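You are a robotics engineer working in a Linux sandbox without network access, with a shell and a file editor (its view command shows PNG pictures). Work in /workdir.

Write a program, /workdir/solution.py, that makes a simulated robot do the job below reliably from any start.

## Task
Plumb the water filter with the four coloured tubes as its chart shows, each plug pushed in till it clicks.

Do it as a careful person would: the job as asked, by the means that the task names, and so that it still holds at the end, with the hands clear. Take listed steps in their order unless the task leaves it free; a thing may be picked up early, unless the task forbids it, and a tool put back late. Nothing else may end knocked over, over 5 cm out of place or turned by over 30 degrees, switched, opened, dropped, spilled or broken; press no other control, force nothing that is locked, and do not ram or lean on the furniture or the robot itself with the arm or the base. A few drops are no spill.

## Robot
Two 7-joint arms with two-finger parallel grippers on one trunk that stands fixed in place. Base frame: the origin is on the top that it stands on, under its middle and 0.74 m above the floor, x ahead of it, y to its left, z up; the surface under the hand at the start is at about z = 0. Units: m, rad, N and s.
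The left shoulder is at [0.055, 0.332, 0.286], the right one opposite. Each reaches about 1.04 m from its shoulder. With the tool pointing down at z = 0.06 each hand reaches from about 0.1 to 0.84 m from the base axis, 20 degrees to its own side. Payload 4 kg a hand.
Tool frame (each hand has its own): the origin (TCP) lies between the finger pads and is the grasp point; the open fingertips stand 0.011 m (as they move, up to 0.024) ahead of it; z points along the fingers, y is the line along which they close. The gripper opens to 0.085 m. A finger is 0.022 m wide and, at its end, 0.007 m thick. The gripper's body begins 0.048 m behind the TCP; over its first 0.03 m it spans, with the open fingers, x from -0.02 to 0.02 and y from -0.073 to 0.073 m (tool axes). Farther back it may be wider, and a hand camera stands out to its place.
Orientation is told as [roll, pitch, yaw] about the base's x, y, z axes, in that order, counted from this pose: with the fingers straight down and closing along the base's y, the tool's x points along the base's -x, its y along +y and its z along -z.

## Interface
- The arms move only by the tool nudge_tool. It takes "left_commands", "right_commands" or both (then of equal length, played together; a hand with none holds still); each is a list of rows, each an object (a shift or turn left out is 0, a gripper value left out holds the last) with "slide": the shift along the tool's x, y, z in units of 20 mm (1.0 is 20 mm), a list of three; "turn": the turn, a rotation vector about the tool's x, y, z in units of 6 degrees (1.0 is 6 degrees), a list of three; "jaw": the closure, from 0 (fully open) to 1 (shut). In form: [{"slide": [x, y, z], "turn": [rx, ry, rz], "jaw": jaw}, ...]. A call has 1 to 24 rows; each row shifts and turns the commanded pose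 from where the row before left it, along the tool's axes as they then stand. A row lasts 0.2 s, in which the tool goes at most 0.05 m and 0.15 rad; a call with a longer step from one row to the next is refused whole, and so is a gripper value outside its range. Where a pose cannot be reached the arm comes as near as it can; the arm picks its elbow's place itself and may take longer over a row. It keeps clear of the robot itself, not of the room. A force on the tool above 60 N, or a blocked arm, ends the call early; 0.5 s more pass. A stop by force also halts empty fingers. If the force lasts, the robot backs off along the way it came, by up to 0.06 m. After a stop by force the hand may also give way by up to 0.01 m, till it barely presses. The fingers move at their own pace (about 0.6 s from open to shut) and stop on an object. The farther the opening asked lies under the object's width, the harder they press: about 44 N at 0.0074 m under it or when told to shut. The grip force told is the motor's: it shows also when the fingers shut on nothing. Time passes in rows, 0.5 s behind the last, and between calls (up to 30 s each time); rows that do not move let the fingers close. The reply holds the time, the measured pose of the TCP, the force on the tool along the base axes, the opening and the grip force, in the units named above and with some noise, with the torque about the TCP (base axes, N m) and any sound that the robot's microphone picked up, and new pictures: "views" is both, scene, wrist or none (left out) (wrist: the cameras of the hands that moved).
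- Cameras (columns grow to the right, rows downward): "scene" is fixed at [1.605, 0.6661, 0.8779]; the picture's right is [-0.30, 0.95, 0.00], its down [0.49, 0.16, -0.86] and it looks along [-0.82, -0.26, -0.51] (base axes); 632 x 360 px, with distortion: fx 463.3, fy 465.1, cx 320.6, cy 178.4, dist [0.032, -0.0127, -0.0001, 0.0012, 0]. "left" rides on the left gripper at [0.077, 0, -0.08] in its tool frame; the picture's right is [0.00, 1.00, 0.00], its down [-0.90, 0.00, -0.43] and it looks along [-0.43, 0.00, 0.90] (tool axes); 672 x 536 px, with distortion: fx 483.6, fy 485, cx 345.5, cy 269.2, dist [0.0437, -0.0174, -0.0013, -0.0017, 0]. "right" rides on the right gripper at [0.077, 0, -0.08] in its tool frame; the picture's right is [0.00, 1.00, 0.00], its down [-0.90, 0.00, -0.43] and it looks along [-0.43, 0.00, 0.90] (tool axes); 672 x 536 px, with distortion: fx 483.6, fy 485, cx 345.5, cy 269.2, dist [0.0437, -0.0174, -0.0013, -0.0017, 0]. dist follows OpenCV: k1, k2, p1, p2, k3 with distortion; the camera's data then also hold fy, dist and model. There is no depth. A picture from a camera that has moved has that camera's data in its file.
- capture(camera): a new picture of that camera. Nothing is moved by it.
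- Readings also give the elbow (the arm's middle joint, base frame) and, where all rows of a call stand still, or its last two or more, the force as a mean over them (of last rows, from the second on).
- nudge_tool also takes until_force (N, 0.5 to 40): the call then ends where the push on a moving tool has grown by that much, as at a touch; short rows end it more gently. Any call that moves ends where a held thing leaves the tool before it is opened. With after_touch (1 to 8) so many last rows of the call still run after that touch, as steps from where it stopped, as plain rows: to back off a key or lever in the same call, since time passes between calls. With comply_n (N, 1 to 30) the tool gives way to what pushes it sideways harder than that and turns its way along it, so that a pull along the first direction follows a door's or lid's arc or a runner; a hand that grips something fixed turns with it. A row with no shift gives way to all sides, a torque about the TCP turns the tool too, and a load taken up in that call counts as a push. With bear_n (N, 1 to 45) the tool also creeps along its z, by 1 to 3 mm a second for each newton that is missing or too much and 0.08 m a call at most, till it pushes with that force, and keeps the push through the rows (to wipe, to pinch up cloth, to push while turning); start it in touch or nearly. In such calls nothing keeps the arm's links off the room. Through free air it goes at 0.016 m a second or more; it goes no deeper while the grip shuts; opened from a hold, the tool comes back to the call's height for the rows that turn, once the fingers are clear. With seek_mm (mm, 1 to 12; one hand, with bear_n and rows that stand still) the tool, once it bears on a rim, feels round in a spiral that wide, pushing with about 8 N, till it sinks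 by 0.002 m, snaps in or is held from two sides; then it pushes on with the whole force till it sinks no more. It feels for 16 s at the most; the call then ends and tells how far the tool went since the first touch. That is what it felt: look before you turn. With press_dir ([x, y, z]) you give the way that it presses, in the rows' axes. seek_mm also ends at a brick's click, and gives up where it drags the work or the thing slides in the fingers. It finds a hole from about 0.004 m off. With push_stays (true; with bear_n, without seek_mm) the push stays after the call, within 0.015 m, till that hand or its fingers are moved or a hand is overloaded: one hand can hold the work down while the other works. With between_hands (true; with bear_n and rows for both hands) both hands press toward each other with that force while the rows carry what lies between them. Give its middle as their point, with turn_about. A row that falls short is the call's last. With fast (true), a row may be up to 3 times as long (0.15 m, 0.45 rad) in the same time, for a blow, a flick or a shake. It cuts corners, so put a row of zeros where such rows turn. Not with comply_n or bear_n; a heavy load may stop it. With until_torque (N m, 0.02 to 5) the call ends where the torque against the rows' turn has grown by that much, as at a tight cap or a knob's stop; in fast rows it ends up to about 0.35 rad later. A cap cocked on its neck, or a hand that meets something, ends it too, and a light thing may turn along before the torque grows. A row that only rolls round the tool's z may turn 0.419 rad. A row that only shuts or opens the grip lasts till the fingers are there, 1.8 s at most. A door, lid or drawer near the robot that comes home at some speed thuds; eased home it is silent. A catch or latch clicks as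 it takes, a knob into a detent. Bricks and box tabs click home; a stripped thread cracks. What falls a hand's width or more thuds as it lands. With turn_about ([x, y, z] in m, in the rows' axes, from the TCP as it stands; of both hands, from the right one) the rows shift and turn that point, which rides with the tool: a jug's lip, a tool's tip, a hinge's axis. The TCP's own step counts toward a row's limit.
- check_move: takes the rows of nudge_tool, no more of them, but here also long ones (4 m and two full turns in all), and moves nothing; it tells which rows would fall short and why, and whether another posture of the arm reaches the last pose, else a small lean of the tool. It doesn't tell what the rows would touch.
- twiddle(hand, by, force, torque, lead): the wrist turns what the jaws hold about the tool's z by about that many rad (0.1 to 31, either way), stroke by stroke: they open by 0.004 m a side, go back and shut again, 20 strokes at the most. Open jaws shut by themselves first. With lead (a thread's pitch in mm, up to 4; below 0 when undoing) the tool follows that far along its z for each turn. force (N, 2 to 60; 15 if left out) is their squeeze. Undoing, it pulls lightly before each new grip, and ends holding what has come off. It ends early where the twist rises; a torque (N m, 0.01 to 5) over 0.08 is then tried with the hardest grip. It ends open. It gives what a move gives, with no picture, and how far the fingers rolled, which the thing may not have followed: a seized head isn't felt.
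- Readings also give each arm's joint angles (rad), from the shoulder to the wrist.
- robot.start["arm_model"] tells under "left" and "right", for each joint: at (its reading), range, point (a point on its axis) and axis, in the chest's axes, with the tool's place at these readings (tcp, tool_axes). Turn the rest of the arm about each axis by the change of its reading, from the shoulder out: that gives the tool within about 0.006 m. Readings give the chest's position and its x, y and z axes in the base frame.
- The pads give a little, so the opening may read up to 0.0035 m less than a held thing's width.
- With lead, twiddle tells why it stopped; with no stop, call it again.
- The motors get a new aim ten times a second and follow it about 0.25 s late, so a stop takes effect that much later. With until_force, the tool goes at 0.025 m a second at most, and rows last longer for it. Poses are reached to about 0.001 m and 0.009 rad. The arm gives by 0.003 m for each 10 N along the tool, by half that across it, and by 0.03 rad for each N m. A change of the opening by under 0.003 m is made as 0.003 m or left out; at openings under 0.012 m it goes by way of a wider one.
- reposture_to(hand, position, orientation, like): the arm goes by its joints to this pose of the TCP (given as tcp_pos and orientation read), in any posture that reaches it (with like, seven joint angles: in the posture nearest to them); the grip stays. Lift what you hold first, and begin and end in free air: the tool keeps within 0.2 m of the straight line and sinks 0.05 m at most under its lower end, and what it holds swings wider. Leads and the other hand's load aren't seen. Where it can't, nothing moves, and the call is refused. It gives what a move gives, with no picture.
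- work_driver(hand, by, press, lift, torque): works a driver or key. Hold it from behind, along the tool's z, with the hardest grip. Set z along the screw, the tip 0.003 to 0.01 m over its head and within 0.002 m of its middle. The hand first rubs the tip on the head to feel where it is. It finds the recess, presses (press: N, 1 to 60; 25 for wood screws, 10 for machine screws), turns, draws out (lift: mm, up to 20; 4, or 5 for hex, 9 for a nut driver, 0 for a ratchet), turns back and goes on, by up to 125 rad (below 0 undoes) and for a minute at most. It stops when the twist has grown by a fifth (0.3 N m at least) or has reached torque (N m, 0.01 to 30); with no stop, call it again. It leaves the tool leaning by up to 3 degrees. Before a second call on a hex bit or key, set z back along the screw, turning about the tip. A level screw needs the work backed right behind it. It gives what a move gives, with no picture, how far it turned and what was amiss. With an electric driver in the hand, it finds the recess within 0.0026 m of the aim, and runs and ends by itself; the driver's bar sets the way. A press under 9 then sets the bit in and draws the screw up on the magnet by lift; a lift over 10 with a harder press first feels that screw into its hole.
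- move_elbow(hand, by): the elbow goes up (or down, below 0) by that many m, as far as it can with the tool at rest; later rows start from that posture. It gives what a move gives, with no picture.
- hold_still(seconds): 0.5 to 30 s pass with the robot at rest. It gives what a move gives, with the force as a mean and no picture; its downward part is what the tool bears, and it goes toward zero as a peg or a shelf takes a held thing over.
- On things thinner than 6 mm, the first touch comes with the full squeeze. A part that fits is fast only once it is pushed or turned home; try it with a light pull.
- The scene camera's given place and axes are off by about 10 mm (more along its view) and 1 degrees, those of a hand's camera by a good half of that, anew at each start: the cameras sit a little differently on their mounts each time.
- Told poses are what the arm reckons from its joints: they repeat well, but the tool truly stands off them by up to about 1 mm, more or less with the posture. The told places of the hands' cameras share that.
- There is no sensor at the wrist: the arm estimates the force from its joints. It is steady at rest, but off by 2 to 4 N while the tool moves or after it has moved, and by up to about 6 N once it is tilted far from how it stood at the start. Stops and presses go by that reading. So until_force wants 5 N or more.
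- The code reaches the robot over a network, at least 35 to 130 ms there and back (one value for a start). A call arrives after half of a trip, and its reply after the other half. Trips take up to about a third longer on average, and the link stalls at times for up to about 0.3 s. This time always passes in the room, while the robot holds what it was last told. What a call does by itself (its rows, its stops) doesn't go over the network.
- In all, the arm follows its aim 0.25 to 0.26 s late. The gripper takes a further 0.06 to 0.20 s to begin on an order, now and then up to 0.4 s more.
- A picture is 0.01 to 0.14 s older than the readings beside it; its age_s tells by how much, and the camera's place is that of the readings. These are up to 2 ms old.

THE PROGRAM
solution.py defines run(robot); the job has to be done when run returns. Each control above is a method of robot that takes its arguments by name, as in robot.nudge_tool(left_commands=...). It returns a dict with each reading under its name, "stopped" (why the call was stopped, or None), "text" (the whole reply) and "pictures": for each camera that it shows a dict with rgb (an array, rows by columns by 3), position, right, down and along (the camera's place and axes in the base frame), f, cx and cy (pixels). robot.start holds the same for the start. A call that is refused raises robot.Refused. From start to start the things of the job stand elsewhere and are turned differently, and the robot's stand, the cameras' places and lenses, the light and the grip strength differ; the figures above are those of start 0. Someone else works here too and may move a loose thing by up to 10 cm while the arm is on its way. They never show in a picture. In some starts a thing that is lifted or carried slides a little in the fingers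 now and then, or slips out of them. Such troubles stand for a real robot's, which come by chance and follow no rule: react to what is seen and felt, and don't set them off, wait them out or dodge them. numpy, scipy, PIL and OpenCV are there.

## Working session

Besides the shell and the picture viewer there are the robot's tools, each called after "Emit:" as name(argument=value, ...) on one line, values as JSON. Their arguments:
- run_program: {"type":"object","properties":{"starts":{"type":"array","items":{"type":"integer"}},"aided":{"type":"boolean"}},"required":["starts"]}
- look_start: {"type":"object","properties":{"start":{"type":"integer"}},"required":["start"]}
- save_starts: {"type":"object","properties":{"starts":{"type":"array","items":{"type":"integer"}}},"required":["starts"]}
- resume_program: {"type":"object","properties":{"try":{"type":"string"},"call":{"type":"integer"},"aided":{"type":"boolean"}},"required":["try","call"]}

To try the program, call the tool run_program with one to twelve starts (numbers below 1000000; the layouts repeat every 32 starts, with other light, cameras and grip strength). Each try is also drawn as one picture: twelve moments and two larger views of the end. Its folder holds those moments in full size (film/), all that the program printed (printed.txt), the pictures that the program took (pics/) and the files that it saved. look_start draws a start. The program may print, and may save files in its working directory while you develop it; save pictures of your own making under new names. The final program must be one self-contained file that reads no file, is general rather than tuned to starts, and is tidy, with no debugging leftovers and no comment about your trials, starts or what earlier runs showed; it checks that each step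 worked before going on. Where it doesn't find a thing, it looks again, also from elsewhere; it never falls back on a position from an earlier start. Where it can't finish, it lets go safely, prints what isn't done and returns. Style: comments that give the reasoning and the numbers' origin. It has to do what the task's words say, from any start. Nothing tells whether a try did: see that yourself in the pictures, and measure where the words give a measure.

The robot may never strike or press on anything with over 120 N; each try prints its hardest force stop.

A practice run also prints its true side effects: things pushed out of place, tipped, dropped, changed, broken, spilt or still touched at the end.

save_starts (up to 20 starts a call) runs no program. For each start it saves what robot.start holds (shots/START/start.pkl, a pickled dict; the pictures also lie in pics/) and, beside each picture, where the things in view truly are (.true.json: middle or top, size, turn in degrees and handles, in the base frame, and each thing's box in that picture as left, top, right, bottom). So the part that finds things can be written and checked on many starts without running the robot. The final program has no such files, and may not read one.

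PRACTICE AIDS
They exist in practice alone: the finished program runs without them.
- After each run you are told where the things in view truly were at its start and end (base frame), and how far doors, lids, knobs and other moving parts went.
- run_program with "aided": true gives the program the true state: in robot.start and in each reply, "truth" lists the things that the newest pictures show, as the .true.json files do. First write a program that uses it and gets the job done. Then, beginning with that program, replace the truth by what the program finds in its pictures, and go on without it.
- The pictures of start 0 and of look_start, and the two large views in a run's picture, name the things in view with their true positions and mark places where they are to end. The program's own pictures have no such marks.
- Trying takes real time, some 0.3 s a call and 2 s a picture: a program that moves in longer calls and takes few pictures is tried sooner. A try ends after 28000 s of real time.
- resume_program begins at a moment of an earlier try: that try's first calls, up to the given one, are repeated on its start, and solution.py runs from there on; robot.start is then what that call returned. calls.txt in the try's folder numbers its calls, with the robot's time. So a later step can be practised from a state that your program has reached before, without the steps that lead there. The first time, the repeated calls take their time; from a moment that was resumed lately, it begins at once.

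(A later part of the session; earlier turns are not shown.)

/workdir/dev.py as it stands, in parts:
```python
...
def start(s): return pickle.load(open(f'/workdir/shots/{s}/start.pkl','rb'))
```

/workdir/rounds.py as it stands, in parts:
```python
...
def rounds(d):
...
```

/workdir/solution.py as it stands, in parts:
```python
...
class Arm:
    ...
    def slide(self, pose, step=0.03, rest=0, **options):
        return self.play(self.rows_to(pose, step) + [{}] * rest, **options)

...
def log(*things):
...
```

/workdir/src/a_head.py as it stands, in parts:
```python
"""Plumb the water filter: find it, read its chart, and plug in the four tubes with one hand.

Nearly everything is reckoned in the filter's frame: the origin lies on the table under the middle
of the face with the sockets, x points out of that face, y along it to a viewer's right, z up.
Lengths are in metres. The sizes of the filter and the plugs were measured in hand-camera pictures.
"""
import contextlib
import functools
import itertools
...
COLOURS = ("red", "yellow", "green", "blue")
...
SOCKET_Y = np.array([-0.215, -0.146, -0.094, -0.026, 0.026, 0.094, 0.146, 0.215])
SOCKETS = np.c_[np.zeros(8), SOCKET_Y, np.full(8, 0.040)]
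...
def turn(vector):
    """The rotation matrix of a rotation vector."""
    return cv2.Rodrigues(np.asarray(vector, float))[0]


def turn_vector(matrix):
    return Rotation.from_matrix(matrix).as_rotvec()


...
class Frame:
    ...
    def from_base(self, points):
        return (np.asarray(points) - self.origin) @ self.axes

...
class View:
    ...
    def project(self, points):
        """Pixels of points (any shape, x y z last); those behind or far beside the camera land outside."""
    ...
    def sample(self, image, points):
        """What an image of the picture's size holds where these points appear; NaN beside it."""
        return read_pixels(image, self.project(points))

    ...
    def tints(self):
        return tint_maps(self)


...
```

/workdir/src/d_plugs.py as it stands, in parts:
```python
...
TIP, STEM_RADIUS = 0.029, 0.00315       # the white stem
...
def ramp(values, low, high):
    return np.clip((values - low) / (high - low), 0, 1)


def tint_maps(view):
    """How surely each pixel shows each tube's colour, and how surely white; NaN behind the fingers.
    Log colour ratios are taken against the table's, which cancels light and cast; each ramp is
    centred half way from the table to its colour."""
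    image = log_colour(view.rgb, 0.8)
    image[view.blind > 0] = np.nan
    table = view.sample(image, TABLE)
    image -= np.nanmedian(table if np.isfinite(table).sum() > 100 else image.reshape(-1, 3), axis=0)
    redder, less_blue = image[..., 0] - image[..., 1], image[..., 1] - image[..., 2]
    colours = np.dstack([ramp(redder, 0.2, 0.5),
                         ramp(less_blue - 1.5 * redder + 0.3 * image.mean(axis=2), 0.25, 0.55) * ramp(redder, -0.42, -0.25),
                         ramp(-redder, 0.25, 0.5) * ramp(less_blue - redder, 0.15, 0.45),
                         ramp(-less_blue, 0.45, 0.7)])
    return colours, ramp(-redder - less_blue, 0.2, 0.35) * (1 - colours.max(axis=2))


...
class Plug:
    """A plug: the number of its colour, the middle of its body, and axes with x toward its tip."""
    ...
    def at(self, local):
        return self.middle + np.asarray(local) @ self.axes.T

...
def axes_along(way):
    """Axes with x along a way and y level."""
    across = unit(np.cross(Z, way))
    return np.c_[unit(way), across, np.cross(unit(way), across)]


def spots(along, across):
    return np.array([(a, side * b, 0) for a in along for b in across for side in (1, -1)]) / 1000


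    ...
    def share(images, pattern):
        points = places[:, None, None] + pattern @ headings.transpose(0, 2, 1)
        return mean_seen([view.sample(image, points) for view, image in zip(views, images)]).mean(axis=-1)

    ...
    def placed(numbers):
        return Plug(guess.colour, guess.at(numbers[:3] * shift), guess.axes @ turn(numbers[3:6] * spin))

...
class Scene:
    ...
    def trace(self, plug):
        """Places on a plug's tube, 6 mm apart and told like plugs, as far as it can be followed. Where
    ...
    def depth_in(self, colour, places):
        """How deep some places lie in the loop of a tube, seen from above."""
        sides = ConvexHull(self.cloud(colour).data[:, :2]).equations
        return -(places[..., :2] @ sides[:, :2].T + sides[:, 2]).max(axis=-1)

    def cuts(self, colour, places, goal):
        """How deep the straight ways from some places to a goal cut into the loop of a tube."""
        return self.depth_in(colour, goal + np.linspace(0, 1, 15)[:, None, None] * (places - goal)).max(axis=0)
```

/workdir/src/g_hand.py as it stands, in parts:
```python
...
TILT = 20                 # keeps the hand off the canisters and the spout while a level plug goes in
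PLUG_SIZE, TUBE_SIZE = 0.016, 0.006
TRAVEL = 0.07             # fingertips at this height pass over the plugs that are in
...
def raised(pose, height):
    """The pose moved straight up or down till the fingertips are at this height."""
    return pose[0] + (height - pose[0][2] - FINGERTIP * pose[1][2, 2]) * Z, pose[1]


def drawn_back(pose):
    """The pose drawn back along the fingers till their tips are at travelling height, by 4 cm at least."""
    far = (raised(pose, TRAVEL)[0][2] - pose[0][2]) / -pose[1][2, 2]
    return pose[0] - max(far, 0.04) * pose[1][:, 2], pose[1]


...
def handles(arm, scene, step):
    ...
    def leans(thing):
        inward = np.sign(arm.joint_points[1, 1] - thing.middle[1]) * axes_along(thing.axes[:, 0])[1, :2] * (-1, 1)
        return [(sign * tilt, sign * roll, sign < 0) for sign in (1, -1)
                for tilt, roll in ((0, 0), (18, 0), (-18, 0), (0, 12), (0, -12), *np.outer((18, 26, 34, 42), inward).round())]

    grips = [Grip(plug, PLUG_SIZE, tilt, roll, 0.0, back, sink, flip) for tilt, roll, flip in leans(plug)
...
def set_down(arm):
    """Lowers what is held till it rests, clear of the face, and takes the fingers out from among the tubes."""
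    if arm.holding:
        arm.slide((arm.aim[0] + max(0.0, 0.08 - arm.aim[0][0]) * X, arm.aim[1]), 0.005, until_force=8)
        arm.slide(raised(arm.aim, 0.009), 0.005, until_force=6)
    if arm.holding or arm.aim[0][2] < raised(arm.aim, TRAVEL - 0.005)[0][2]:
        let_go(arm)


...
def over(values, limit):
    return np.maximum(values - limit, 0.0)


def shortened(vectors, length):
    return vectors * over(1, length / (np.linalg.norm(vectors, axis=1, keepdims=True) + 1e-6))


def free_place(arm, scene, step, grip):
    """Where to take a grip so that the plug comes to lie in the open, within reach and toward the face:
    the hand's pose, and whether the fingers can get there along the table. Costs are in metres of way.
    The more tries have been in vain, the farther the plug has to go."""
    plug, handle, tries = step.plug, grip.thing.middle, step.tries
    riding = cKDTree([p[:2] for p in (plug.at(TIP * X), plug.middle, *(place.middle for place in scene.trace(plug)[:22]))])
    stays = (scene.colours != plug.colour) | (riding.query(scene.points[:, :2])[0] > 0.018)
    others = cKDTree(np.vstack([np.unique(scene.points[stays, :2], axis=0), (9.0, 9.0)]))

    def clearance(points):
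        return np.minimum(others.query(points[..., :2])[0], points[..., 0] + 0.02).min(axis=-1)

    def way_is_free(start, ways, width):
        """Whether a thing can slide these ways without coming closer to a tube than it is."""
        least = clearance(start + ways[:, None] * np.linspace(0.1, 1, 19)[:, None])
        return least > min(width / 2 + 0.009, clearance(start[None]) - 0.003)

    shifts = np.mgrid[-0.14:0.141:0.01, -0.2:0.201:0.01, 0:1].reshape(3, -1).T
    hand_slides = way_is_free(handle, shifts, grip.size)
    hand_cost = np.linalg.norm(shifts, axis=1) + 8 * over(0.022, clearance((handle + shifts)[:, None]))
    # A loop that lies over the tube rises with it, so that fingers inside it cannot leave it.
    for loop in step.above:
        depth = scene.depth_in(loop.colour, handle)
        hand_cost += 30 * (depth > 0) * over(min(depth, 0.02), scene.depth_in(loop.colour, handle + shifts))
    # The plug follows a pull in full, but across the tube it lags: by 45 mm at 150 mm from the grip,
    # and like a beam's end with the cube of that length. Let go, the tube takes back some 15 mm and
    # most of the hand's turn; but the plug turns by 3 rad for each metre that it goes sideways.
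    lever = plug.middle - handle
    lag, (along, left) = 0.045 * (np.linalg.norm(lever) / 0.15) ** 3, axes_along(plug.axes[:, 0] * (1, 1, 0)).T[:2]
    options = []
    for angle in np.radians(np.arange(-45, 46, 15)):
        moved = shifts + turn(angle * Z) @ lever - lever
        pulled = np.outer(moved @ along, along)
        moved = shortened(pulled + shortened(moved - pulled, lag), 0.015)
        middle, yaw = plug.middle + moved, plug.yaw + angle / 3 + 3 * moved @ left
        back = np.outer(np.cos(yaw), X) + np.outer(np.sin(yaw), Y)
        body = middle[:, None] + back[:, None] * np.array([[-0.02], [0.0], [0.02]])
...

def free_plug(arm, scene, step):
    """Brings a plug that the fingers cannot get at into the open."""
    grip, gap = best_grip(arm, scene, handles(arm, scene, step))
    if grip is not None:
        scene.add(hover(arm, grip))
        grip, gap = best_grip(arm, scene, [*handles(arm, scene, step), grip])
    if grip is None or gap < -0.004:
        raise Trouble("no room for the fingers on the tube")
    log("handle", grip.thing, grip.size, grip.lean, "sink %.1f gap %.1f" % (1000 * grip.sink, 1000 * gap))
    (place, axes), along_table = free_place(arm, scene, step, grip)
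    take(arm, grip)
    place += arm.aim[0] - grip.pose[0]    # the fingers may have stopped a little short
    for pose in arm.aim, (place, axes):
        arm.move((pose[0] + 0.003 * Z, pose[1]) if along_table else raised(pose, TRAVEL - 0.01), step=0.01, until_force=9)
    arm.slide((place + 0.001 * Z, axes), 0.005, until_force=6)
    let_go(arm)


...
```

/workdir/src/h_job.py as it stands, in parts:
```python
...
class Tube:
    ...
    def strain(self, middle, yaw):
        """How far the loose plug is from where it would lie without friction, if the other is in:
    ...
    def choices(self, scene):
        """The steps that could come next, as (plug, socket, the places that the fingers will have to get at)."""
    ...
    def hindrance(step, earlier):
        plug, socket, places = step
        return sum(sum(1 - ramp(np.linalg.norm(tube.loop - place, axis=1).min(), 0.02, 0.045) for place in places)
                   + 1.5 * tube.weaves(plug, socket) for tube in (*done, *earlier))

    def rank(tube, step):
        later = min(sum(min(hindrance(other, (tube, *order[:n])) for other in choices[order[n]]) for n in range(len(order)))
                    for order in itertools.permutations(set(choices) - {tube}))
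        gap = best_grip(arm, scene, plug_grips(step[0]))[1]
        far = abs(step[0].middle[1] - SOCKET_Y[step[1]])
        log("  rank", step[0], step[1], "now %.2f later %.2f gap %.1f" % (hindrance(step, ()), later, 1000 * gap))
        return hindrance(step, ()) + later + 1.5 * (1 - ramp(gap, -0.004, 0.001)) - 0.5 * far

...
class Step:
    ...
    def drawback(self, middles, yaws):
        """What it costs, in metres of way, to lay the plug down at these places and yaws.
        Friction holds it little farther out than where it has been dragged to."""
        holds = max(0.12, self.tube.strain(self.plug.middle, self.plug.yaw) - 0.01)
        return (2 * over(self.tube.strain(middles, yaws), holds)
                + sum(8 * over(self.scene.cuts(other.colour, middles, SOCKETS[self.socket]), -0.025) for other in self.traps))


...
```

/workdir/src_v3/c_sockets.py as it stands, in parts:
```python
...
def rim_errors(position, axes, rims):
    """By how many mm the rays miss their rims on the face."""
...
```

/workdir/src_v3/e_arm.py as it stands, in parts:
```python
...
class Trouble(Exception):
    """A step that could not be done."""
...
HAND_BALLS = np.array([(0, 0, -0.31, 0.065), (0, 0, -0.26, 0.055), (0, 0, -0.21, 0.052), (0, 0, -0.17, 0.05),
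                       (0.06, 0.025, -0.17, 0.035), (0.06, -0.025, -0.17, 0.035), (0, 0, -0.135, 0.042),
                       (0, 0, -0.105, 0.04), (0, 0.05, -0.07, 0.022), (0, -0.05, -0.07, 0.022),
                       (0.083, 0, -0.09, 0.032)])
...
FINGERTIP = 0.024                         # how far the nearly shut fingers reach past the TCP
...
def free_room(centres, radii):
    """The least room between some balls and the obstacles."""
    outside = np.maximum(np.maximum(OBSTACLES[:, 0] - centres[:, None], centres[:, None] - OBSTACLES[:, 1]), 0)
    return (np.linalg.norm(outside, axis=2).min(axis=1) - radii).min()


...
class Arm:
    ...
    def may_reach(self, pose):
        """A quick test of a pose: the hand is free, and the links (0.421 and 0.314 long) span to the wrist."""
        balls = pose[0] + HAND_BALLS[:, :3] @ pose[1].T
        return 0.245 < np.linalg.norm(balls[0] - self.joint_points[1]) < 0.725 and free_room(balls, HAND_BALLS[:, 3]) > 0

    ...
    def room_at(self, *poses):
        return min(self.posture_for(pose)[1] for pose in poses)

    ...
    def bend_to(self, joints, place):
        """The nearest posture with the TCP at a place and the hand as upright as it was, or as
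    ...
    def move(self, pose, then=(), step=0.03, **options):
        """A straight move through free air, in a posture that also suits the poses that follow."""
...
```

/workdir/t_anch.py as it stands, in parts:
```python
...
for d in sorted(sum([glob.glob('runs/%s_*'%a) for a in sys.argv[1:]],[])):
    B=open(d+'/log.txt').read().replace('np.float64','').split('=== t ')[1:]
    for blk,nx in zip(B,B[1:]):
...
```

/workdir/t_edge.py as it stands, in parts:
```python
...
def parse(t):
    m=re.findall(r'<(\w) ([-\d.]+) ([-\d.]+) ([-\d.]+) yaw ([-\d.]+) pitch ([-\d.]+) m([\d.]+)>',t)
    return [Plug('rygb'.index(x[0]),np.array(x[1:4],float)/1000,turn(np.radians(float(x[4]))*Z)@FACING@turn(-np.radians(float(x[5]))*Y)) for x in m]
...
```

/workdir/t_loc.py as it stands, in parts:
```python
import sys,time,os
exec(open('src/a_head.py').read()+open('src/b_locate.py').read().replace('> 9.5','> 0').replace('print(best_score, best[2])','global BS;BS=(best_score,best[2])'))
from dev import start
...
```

```bash
cd /workdir && python - <<'EOF'
def sub(f,a,b):
    s=open(f).read(); assert s.count(a)==1,(f,a,s.count(a)); open(f,'w').write(s.replace(a,b))
sub('src/g_hand.py','''    if arm.holding:
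        arm.slide((arm.aim[0] + max(0.0, 0.08''','''    if arm.holding and arm.width > 0.002:
        arm.slide((arm.aim[0] + max(0.0, 0.08''')
EOF
cat > final.sh <<'EOF'
#!/bin/bash
cd /workdir; cat src/[a-y]_*.py | grep -vE '^\s*log\(' | sed 's/QhullError) as trouble:/QhullError):/' > solution.py
EOF
chmod +x final.sh; ./final.sh; awk 'length>120{print FILENAME":"FNR": "length": "$0}' solution.py; wc -l solution.py; python -m pyflakes solution.py 2>&1 | head; which flake8 pycodestyle ruff
```

```text
solution.py:259: 123:             parts += [0.5 * rim_errors(view.position, view.axes, rims), view.project(placed.from_base(point))[:1] - column]
solution.py:292: 124:                          ramp(less_blue - 1.5 * redder + 0.3 * image.mean(axis=2), 0.25, 0.55) * ramp(redder, -0.42, -0.25),
solution.py:347: 121:     match = (0.4 * share(shown, spots((-10, -5, 0, 5, 10), (2, 6.5))) + 0.25 * share(shown, spots((-16, -22, -28), (1,)))
solution.py:500: 127:         shown = [view for view in self.views if np.isfinite(view.sample(view.tints[1], plug.at(spots((-20, 12), (8,))))).all()]
solution.py:518: 125:         return [Plug(plug.colour, here, axes_along(before - after)) for before, here, after in zip(path, path[2:], path[4:])]
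solution.py:716: 121:         return 0.245 < np.linalg.norm(balls[0] - self.joint_points[1]) < 0.725 and free_room(balls, HAND_BALLS[:, 3]) > 0
solution.py:728: 128:             seed = np.array([up * (heading - 0.6 * out), 0.6 + 0.3 * out ** 2, up * -1.2 * out, 1.5, 0, 1.0, self.wrist_middle])
solution.py:784: 130:         return [self.bend_to(start + (goal - start) * way / lengths[-1], np.array([np.interp(way, lengths, p) for p in places.T]))
solution.py:997: 124:         self.cost = 0.00005 * abs(roll) + 0.3 * abs(aside) + 0.2 * abs(back) - 0.2 * self.bite - 0.6 * min(self.bite, 0.003)
solution.py:1028: 126:                 for tilt, roll in ((0, 0), (18, 0), (-18, 0), (0, 12), (0, -12), *np.outer((18, 26, 34, 42), inward).round())]
solution.py:1129: 123:     riding = cKDTree([p[:2] for p in (plug.at(TIP * X), plug.middle, *(place.middle for place in scene.trace(plug)[:22]))])
solution.py:1162: 122:         wrist = middle + (FINGERTIP - HAND_BALLS[0, 2]) * (np.sin(np.radians(TILT)) * back + np.cos(np.radians(TILT)) * Z)
solution.py:1166: 135:         cost = (hand_cost + 0.04 * ~slides + 0.04 * abs(angle) + 0.1 * over(np.abs(yaw), 0.9) + 4 * astray + step.drawback(middle, yaw)
solution.py:1167: 130:                 + 8 * over(0.03 + 0.002 * tries, clearance(body)) + 8 * over(0.02 + 0.015 * tries, np.linalg.norm(moved, axis=1)))
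solution.py:1170: 137:         options += itertools.islice(((cost[n], poses[n], slides[n], middle[n]) for n in np.argsort(cost) if arm.may_reach(poses[n])), 60)
solution.py:1189: 122:         arm.move((pose[0] + 0.003 * Z, pose[1]) if along_table else raised(pose, TRAVEL - 0.01), step=0.01, until_force=9)
solution.py:1442: 127:             if views and len(plugs + self.plugged) < 2 and all(np.linalg.norm(rough.middle - p.middle) > 0.015 for p in plugs):
solution.py:1456: 124:             return [(plug, socket, [plug.middle[:2]]) for plug in plugs for socket in set(self.sockets) - set(self.plugged)]
solution.py:1464: 125:                 steps.append((plug, socket, [plug.middle[:2], (0.11, SOCKET_Y[socket] + side * np.clip(apart, 0.08, 0.21))]))
solution.py:1484: 124:         later = min(sum(min(hindrance(other, (tube, *order[:n])) for other in choices[order[n]]) for n in range(len(order)))
solution.py:1494: 123:         tube, step = min(((tube, step) for tube in candidates for step in choices[tube]), key=lambda choice: rank(*choice))
solution.py:1525: 126:                 + sum(8 * over(self.scene.cuts(other.colour, middles, SOCKETS[self.socket]), -0.025) for other in self.traps))
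solution.py:1605: 124:         missing = [f"{COLOURS[colour]} in socket {socket + 1}" for socket, colour in enumerate(chart) if socket not in home]
1608 solution.py
python3.13: No module named pyflakeswhich: no flake8 in (/usr/local/sbin:/usr/local/bin:/usr/sbin:/usr/bin:/sbin:/bin)
which: no pycodestyle in (/usr/local/sbin:/usr/local/bin:/usr/sbin:/usr/bin:/sbin:/bin)
which: no ruff in (/usr/local/sbin:/usr/local/bin:/usr/sbin:/usr/bin:/sbin:/bin)
```

```bash
cd /workdir && cp solution.py /tmp/before_tidy.py && python - <<'EOF'
def sub(f,a,b):
    f='src/'+f; s=open(f).read(); assert s.count(a)==1,(f,a,s.count(a)); open(f,'w').write(s.replace(a,b))
sub('a_head.py','''"""Plumb the water filter: find it, read its chart, and plug in the four tubes with one hand.

Nearly''','''"""Plumb the water filter: find it, read its chart, and plug in the four tubes with one hand.

The filter is found roughly in the scene picture, then measured with the camera of the nearer hand.
After that the work goes in rounds. Each begins with a fresh look at the table, which shows what the
last one achieved and where the tubes lie now, and then does one thing: it plugs in a loose plug,
draws a covered one into the open, or presses one home that has not clicked.

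Nearly''')
sub('c_sockets.py','''            parts += [0.5 * rim_errors(view.position, view.axes, rims), view.project(placed.from_base(point))[:1] - column]
''','''            parts.append(0.5 * rim_errors(view.position, view.axes, rims))
            parts.append(view.project(placed.from_base(point))[:1] - column)
''')
sub('d_plugs.py','''    colours = np.dstack([ramp(redder, 0.2, 0.5),
                         ramp(less_blue - 1.5 * redder + 0.3 * image.mean(axis=2), 0.25, 0.55) * ramp(redder, -0.42, -0.25),
''','''    yellower = less_blue - 1.5 * redder + 0.3 * image.mean(axis=2)
    colours = np.dstack([ramp(redder, 0.2, 0.5),
                         ramp(yellower, 0.25, 0.55) * ramp(redder, -0.42, -0.25),
''')
sub('d_plugs.py','''    match = (0.4 * share(shown, spots((-10, -5, 0, 5, 10), (2, 6.5))) + 0.25 * share(shown, spots((-16, -22, -28), (1,)))
''','''    match = (0.4 * share(shown, spots((-10, -5, 0, 5, 10), (2, 6.5)))
             + 0.25 * share(shown, spots((-16, -22, -28), (1,)))
''')
sub('d_plugs.py','''def spots(along, across):
''','''def spots(along, across):
    """Points on a plug, from millimetres along its axis and to both sides of it."""
''')
sub('d_plugs.py','''        shown = [view for view in self.views if np.isfinite(view.sample(view.tints[1], plug.at(spots((-20, 12), (8,))))).all()]
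''','''        corners = plug.at(spots((-20, 12), (8,)))
        shown = [view for view in self.views if np.isfinite(view.sample(view.tints[1], corners)).all()]
''')
sub('d_plugs.py','''        return [Plug(plug.colour, here, axes_along(before - after)) for before, here, after in zip(path, path[2:], path[4:])]
''','''        return [Plug(plug.colour, here, axes_along(before - after))
                for before, here, after in zip(path, path[2:], path[4:])]
''')
sub('e_arm.py','''        return 0.245 < np.linalg.norm(balls[0] - self.joint_points[1]) < 0.725 and free_room(balls, HAND_BALLS[:, 3]) > 0
''','''        span = np.linalg.norm(balls[0] - self.joint_points[1])
        return 0.245 < span < 0.725 and free_room(balls, HAND_BALLS[:, 3]) > 0
''')
sub('e_arm.py','''            seed = np.array([up * (heading - 0.6 * out), 0.6 + 0.3 * out ** 2, up * -1.2 * out, 1.5, 0, 1.0, self.wrist_middle])
''','''            shoulder = up * (heading - 0.6 * out), 0.6 + 0.3 * out ** 2, up * -1.2 * out
            seed = np.array([*shoulder, 1.5, 0, 1.0, self.wrist_middle])
''')
sub('e_arm.py','''        return [self.bend_to(start + (goal - start) * way / lengths[-1], np.array([np.interp(way, lengths, p) for p in places.T]))
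''','''        return [self.bend_to(start + (goal - start) * way / lengths[-1],
                             np.array([np.interp(way, lengths, coordinates) for coordinates in places.T]))
''')
sub('g_hand.py','''        self.cost = 0.00005 * abs(roll) + 0.3 * abs(aside) + 0.2 * abs(back) - 0.2 * self.bite - 0.6 * min(self.bite, 0.003)
''','''        self.cost = (0.00005 * abs(roll) + 0.3 * abs(aside) + 0.2 * abs(back)
                     - 0.2 * self.bite - 0.6 * min(self.bite, 0.003))
''')
sub('g_hand.py','''        return [(sign * tilt, sign * roll, sign < 0) for sign in (1, -1)
                for tilt, roll in ((0, 0), (18, 0), (-18, 0), (0, 12), (0, -12), *np.outer((18, 26, 34, 42), inward).round())]
''','''        angles = (0, 0), (18, 0), (-18, 0), (0, 12), (0, -12), *np.outer((18, 26, 34, 42), inward).round()
        return [(sign * tilt, sign * roll, sign < 0) for sign in (1, -1) for tilt, roll in angles]
''')
s=open('src/g_hand.py').read()
a=s.index('def shortened'); b=s.index('def free_plug')
s=s[:a]+'''def shortened(vectors, length):
    return vectors * over(1, length / (np.linalg.norm(vectors, axis=1, keepdims=True) + 1e-6))


def dragged(plug, handle, shifts, angle):
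    """How far a plug moves and what its yaw becomes, when its tube is shifted and turned at a handle.
    The plug follows a pull in full, but across the tube it lags: by 45 mm at 150 mm from the grip,
    and like a beam's end with the cube of that length. Let go, the tube takes back some 15 mm and
    most of the hand's turn; but the plug turns by 3 rad for each metre that it goes sideways."""
    lever = plug.middle - handle
    lag = 0.045 * (np.linalg.norm(lever) / 0.15) ** 3
    along, left = axes_along(plug.axes[:, 0] * (1, 1, 0)).T[:2]
    moved = shifts + turn(angle * Z) @ lever - lever
    pulled = np.outer(moved @ along, along)
    moved = shortened(pulled + shortened(moved - pulled, lag), 0.015)
    return moved, plug.yaw + angle / 3 + 3 * moved @ left


def astray(arm, middles, backs, yaws):
    """How far plugs lie from where the cameras see them well and the arm can take them to a socket.
    backs are the ways from their tips to their tubes."""
    lean = np.radians(TILT)
    wrists = middles + (FINGERTIP - HAND_BALLS[0, 2]) * (np.sin(lean) * backs + np.cos(lean) * Z)
    in_view = np.clip(middles[:, :2], (0.05, -0.24), (0.2, 0.15))
    # The links span 0.735 at full stretch, and beyond 1.5 rad of yaw the last joint may be at its limit.
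    return (np.linalg.norm(middles[:, :2] - in_view, axis=1)
            + over(np.linalg.norm(wrists - arm.joint_points[1], axis=1), 0.69) + 0.1 * over(np.abs(yaws), 1.5))


def free_place(arm, scene, step, grip):
    """Where to take a grip so that the plug comes to lie in the open, within reach and toward the face:
    the hand's pose, and whether the fingers can get there along the table. Costs are in metres of way.
    The more tries have been in vain, the farther the plug has to go."""
    plug, handle, tries = step.plug, grip.thing.middle, step.tries
    # The plug and the first 13 cm of its tube move along, so they are in nobody's way.
    riding = np.array([plug.at(TIP * X), plug.middle, *(place.middle for place in scene.trace(plug)[:22])])
    stays = (scene.colours != plug.colour) | (cKDTree(riding[:, :2]).query(scene.points[:, :2])[0] > 0.018)
    others = cKDTree(np.vstack([np.unique(scene.points[stays, :2], axis=0), (9.0, 9.0)]))      # never empty

    def clearance(points):
        return np.minimum(others.query(points[..., :2])[0], points[..., 0] + 0.02).min(axis=-1)

    def way_is_free(start, ways, width):
        """Whether a thing can slide these ways without coming closer to a tube than it is."""
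        least = clearance(start + ways[:, None] * np.linspace(0.1, 1, 19)[:, None])
        return least > min(width / 2 + 0.009, clearance(start[None]) - 0.003)

    shifts = np.mgrid[-0.14:0.141:0.01, -0.2:0.201:0.01, 0:1].reshape(3, -1).T
    hand_slides = way_is_free(handle, shifts, grip.size)
    hand_cost = np.linalg.norm(shifts, axis=1) + 8 * over(0.022, clearance((handle + shifts)[:, None]))
    # A loop that lies over the tube rises with it, so that fingers inside it cannot leave it.
    for loop in step.above:
        depth = scene.depth_in(loop.colour, handle)
        hand_cost += 30 * (depth > 0) * over(min(depth, 0.02), scene.depth_in(loop.colour, handle + shifts))
    options = []
    for angle in np.radians(np.arange(-45, 46, 15)):
        moved, yaws = dragged(plug, handle, shifts, angle)
        middles, backs = plug.middle + moved, np.outer(np.cos(yaws), X) + np.outer(np.sin(yaws), Y)
        bodies = middles[:, None] + backs[:, None] * np.array([[-0.02], [0.0], [0.02]])
        slides = hand_slides & way_is_free(plug.middle, moved, PLUG_SIZE)
        costs = (hand_cost + 0.04 * ~slides + 0.04 * abs(angle) + 0.1 * over(np.abs(yaws), 0.9)
                 + 4 * astray(arm, middles, backs, yaws) + step.drawback(middles, yaws)
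                 + 8 * over(0.03 + 0.002 * tries, clearance(bodies))
                 + 8 * over(0.02 + 0.015 * tries, np.linalg.norm(moved, axis=1)))
        spin = turn(angle * Z)
        poses = [(handle + shift + spin @ (grip.pose[0] - handle), spin @ grip.pose[1]) for shift in shifts]
        reachable = (n for n in np.argsort(costs) if arm.may_reach(poses[n]))
        options += [(costs[n], poses[n], slides[n]) for n in itertools.islice(reachable, 60)]
    for _, pose, slides in sorted(options, key=lambda option: option[0]):
        if arm.room_at(pose, drawn_back(pose)) > 0.005:
            log("free place", 1000 * (pose[0] - grip.pose[0]), np.degrees(turn_vector(pose[1] @ grip.pose[1].T)), "cost %.3f" % _, slides)
            return pose, slides
    raise Trouble("no free place for the plug")


'''+s[b:]
open('src/g_hand.py','w').write(s)
sub('g_hand.py','''        arm.move((pose[0] + 0.003 * Z, pose[1]) if along_table else raised(pose, TRAVEL - 0.01), step=0.01, until_force=9)
''','''        lifted = (pose[0] + 0.003 * Z, pose[1]) if along_table else raised(pose, TRAVEL - 0.01)
        arm.move(lifted, step=0.01, until_force=9)
''')
sub('h_job.py','''            if views and len(plugs + self.plugged) < 2 and all(np.linalg.norm(rough.middle - p.middle) > 0.015 for p in plugs):
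''','''            new = all(np.linalg.norm(rough.middle - plug.middle) > 0.015 for plug in plugs)
            if views and new and len(plugs + self.plugged) < 2:
''')
sub('h_job.py','''            return [(plug, socket, [plug.middle[:2]]) for plug in plugs for socket in set(self.sockets) - set(self.plugged)]
''','''            free = set(self.sockets) - set(self.plugged)
            return [(plug, socket, [plug.middle[:2]]) for plug in plugs for socket in free]
''')
sub('h_job.py','''                steps.append((plug, socket, [plug.middle[:2], (0.11, SOCKET_Y[socket] + side * np.clip(apart, 0.08, 0.21))]))
''','''                other_end = 0.11, SOCKET_Y[socket] + side * np.clip(apart, 0.08, 0.21)
                steps.append((plug, socket, [plug.middle[:2], other_end]))
''')
sub('h_job.py','''        later = min(sum(min(hindrance(other, (tube, *order[:n])) for other in choices[order[n]]) for n in range(len(order)))
                    for order in itertools.permutations(set(choices) - {tube}))
''','''        later = min(sum(min(hindrance(other, (tube, *order[:n])) for other in choices[each])
                        for n, each in enumerate(order))
                    for order in itertools.permutations(set(choices) - {tube}))
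''')
sub('h_job.py','''        tube, step = min(((tube, step) for tube in candidates for step in choices[tube]), key=lambda choice: rank(*choice))
''','''        pairs = [(tube, step) for tube in candidates for step in choices[tube]]
        tube, step = min(pairs, key=lambda pair: rank(*pair))
''')
sub('h_job.py','''        return (2 * over(self.tube.strain(middles, yaws), holds)
                + sum(8 * over(self.scene.cuts(other.colour, middles, SOCKETS[self.socket]), -0.025) for other in self.traps))
''','''        cuts = [self.scene.cuts(other.colour, middles, SOCKETS[self.socket]) for other in self.traps]
        return 2 * over(self.tube.strain(middles, yaws), holds) + sum(8 * over(cut, -0.025) for cut in cuts)
''')
sub('h_job.py','''        missing = [f"{COLOURS[colour]} in socket {socket + 1}" for socket, colour in enumerate(chart) if socket not in home]
''','''        missing = [f"{COLOURS[colour]} in socket {n + 1}" for n, colour in enumerate(chart) if n not in home]
''')
EOF
./final.sh; awk 'length>120{print FILENAME":"FNR": "length": "$0}' solution.py; python -c "import ast;ast.parse(open('solution.py').read())"; python t_dec.py 034_start152 318 034_start158 744 571 619 2>&1 | grep -v rank | sed 's/np.float64//g' | cut -c1-200
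```

```text
==> 034_start152 318 <r 124.2 177.4 17.1 yaw -72.7 pitch -2.7 m0.99> 0 2.2 s
FREE gap -0.0
handle <r 146.2 106.8 11.9 yaw -71.8 pitch 7.0 m0.00> 0.006 (0, 0, False) sink 6.0 gap 4.0
free place [-8.73, -58.91, 0.0] [0.0, -0.0, 45.0] cost 0.138 False
3.1 s
==> 034_start158 744 <g 41.4 37.5 6.8 yaw -21.5 pitch -0.8 m1.00> 5 0.7 s
FREE gap -10.9
handle <g 200.4 -37.9 3.0 yaw -55.9 pitch -2.4 m0.00> 0.006 (0, 0, False) sink 1.5 gap 2.2
free place [10.46, 40.16, 0.0] [-0.0, -0.0, -30.0] cost 0.089 True
1.4 s
==> 034_start158 571 <g 82.8 192.0 7.2 yaw 32.9 pitch -1.8 m1.00> 2 1.2 s
TRAP blue [2, 3, 4, 5, 6, 7]
handle <g 214.7 304.4 3.0 yaw 82.4 pitch 2.1 m0.00> 0.006 ((34.0), (-4.0), True) sink -5.6 gap -0.1
free place [0.0, -180.0, 0.0] [0.0, 0.0, 0.0] cost 0.222 False
2.7 s
==> 034_start158 619 <g 131.1 -2.2 8.3 yaw 85.4 pitch 4.4 m0.96> 2 1.2 s
FREE gap -1000.0
handle <g 134.7 35.6 3.0 yaw 83.6 pitch 0.8 m0.00> 0.006 (0, 0, False) sink 1.8 gap 3.9
free place [-29.78, 69.88, 0.0] [0.0, -0.0, -45.0] cost 0.166 True
2.2 s
```

```bash
cd /workdir && python - <<'EOF'
import ast,re,builtins
s=open('solution.py').read(); t=ast.parse(s)
# unused top-level names / methods / attributes / locals, and undefined names
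top=[]
for n in t.body:
    if isinstance(n,(ast.FunctionDef,ast.ClassDef)): top.append(n.name)
    elif isinstance(n,ast.Assign): top+=[x.id for tg in n.targets for x in ast.walk(tg) if isinstance(x,ast.Name)]
    elif isinstance(n,(ast.Import,ast.ImportFrom)): top+=[a.asname or a.name for a in n.names]
loads={x.id for x in ast.walk(t) if isinstance(x,ast.Name) and isinstance(x.ctx,ast.Load)}
print('unused top',[n for n in top if n not in loads])
attrs={x.attr for x in ast.walk(t) if isinstance(x,ast.Attribute) and isinstance(x.ctx,ast.Load)}
print('unused attr',{x.attr for x in ast.walk(t) if isinstance(x,ast.Attribute) and isinstance(x.ctx,ast.Store)}-attrs)
print('unused meth',[f.name for c in t.body if isinstance(c,ast.ClassDef) for f in c.body if isinstance(f,ast.FunctionDef) and f.name not in attrs and f.name!='__init__'])
fs=[f for f in t.body if isinstance(f,ast.FunctionDef)]+[f for c in t.body if isinstance(c,ast.ClassDef) for f in c.body if isinstance(f,ast.FunctionDef)]
for f in fs:
    st={x.id for x in ast.walk(f) if isinstance(x,ast.Name) and isinstance(x.ctx,ast.Store)}|{a.arg for x in ast.walk(f) if isinstance(x,ast.arguments) for a in x.args+[y for y in (x.vararg,x.kwarg) if y]}|{x.name for x in ast.walk(f) if isinstance(x,(ast.FunctionDef,ast.ExceptHandler)) and x is not f and x.name}
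    ld={x.id for x in ast.walk(f) if isinstance(x,ast.Name) and isinstance(x.ctx,ast.Load)}
    u=st-ld-{'_','self'}; d=ld-st-set(top)-set(dir(builtins))
    if u or d: print(f.name,'unused',u,'undefined',d)
print([l for l in s.splitlines() if re.search(r'log\(|print|open\(|pickle|trial|start \d',l) and 'np.log' not in l])
EOF
```

```text
unused top ['DOT_RADIUS', 'run']
unused attr set()
unused meth []
['        trials = np.vstack([pose, pose + spread * random.normal(size=(count, 4)) * (0.015, 0.015, 0.012, 0.1)])', '        scores = patch_score(view, image, trials, LABELS + SWATCHES + SPOTS)', '        pose = trials[scores.argmax()]', '        trials = np.vstack([best, best + spread * random.normal(size=(count, 6))])', '        turned = pieces[:, 0] @ Rotation.from_rotvec(trials[:, 3:] * spin).as_matrix().transpose(0, 2, 1)', '        pixels = view.project(guess.at(turned + trials[:, None, :3] * shift))', '        scores = np.sqrt(np.nan_to_num(steps)).mean(axis=1) - 0.004 * (trials ** 2).sum(axis=1)', '        best = trials[scores.argmax()]', '        print(f"Stopped, as {trouble}.")', '        print("Not done: no tube is plugged in.")', '        print("Not done (sockets counted from the left):", ", ".join(missing))', '        print("All eight plugs are home.")']
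```

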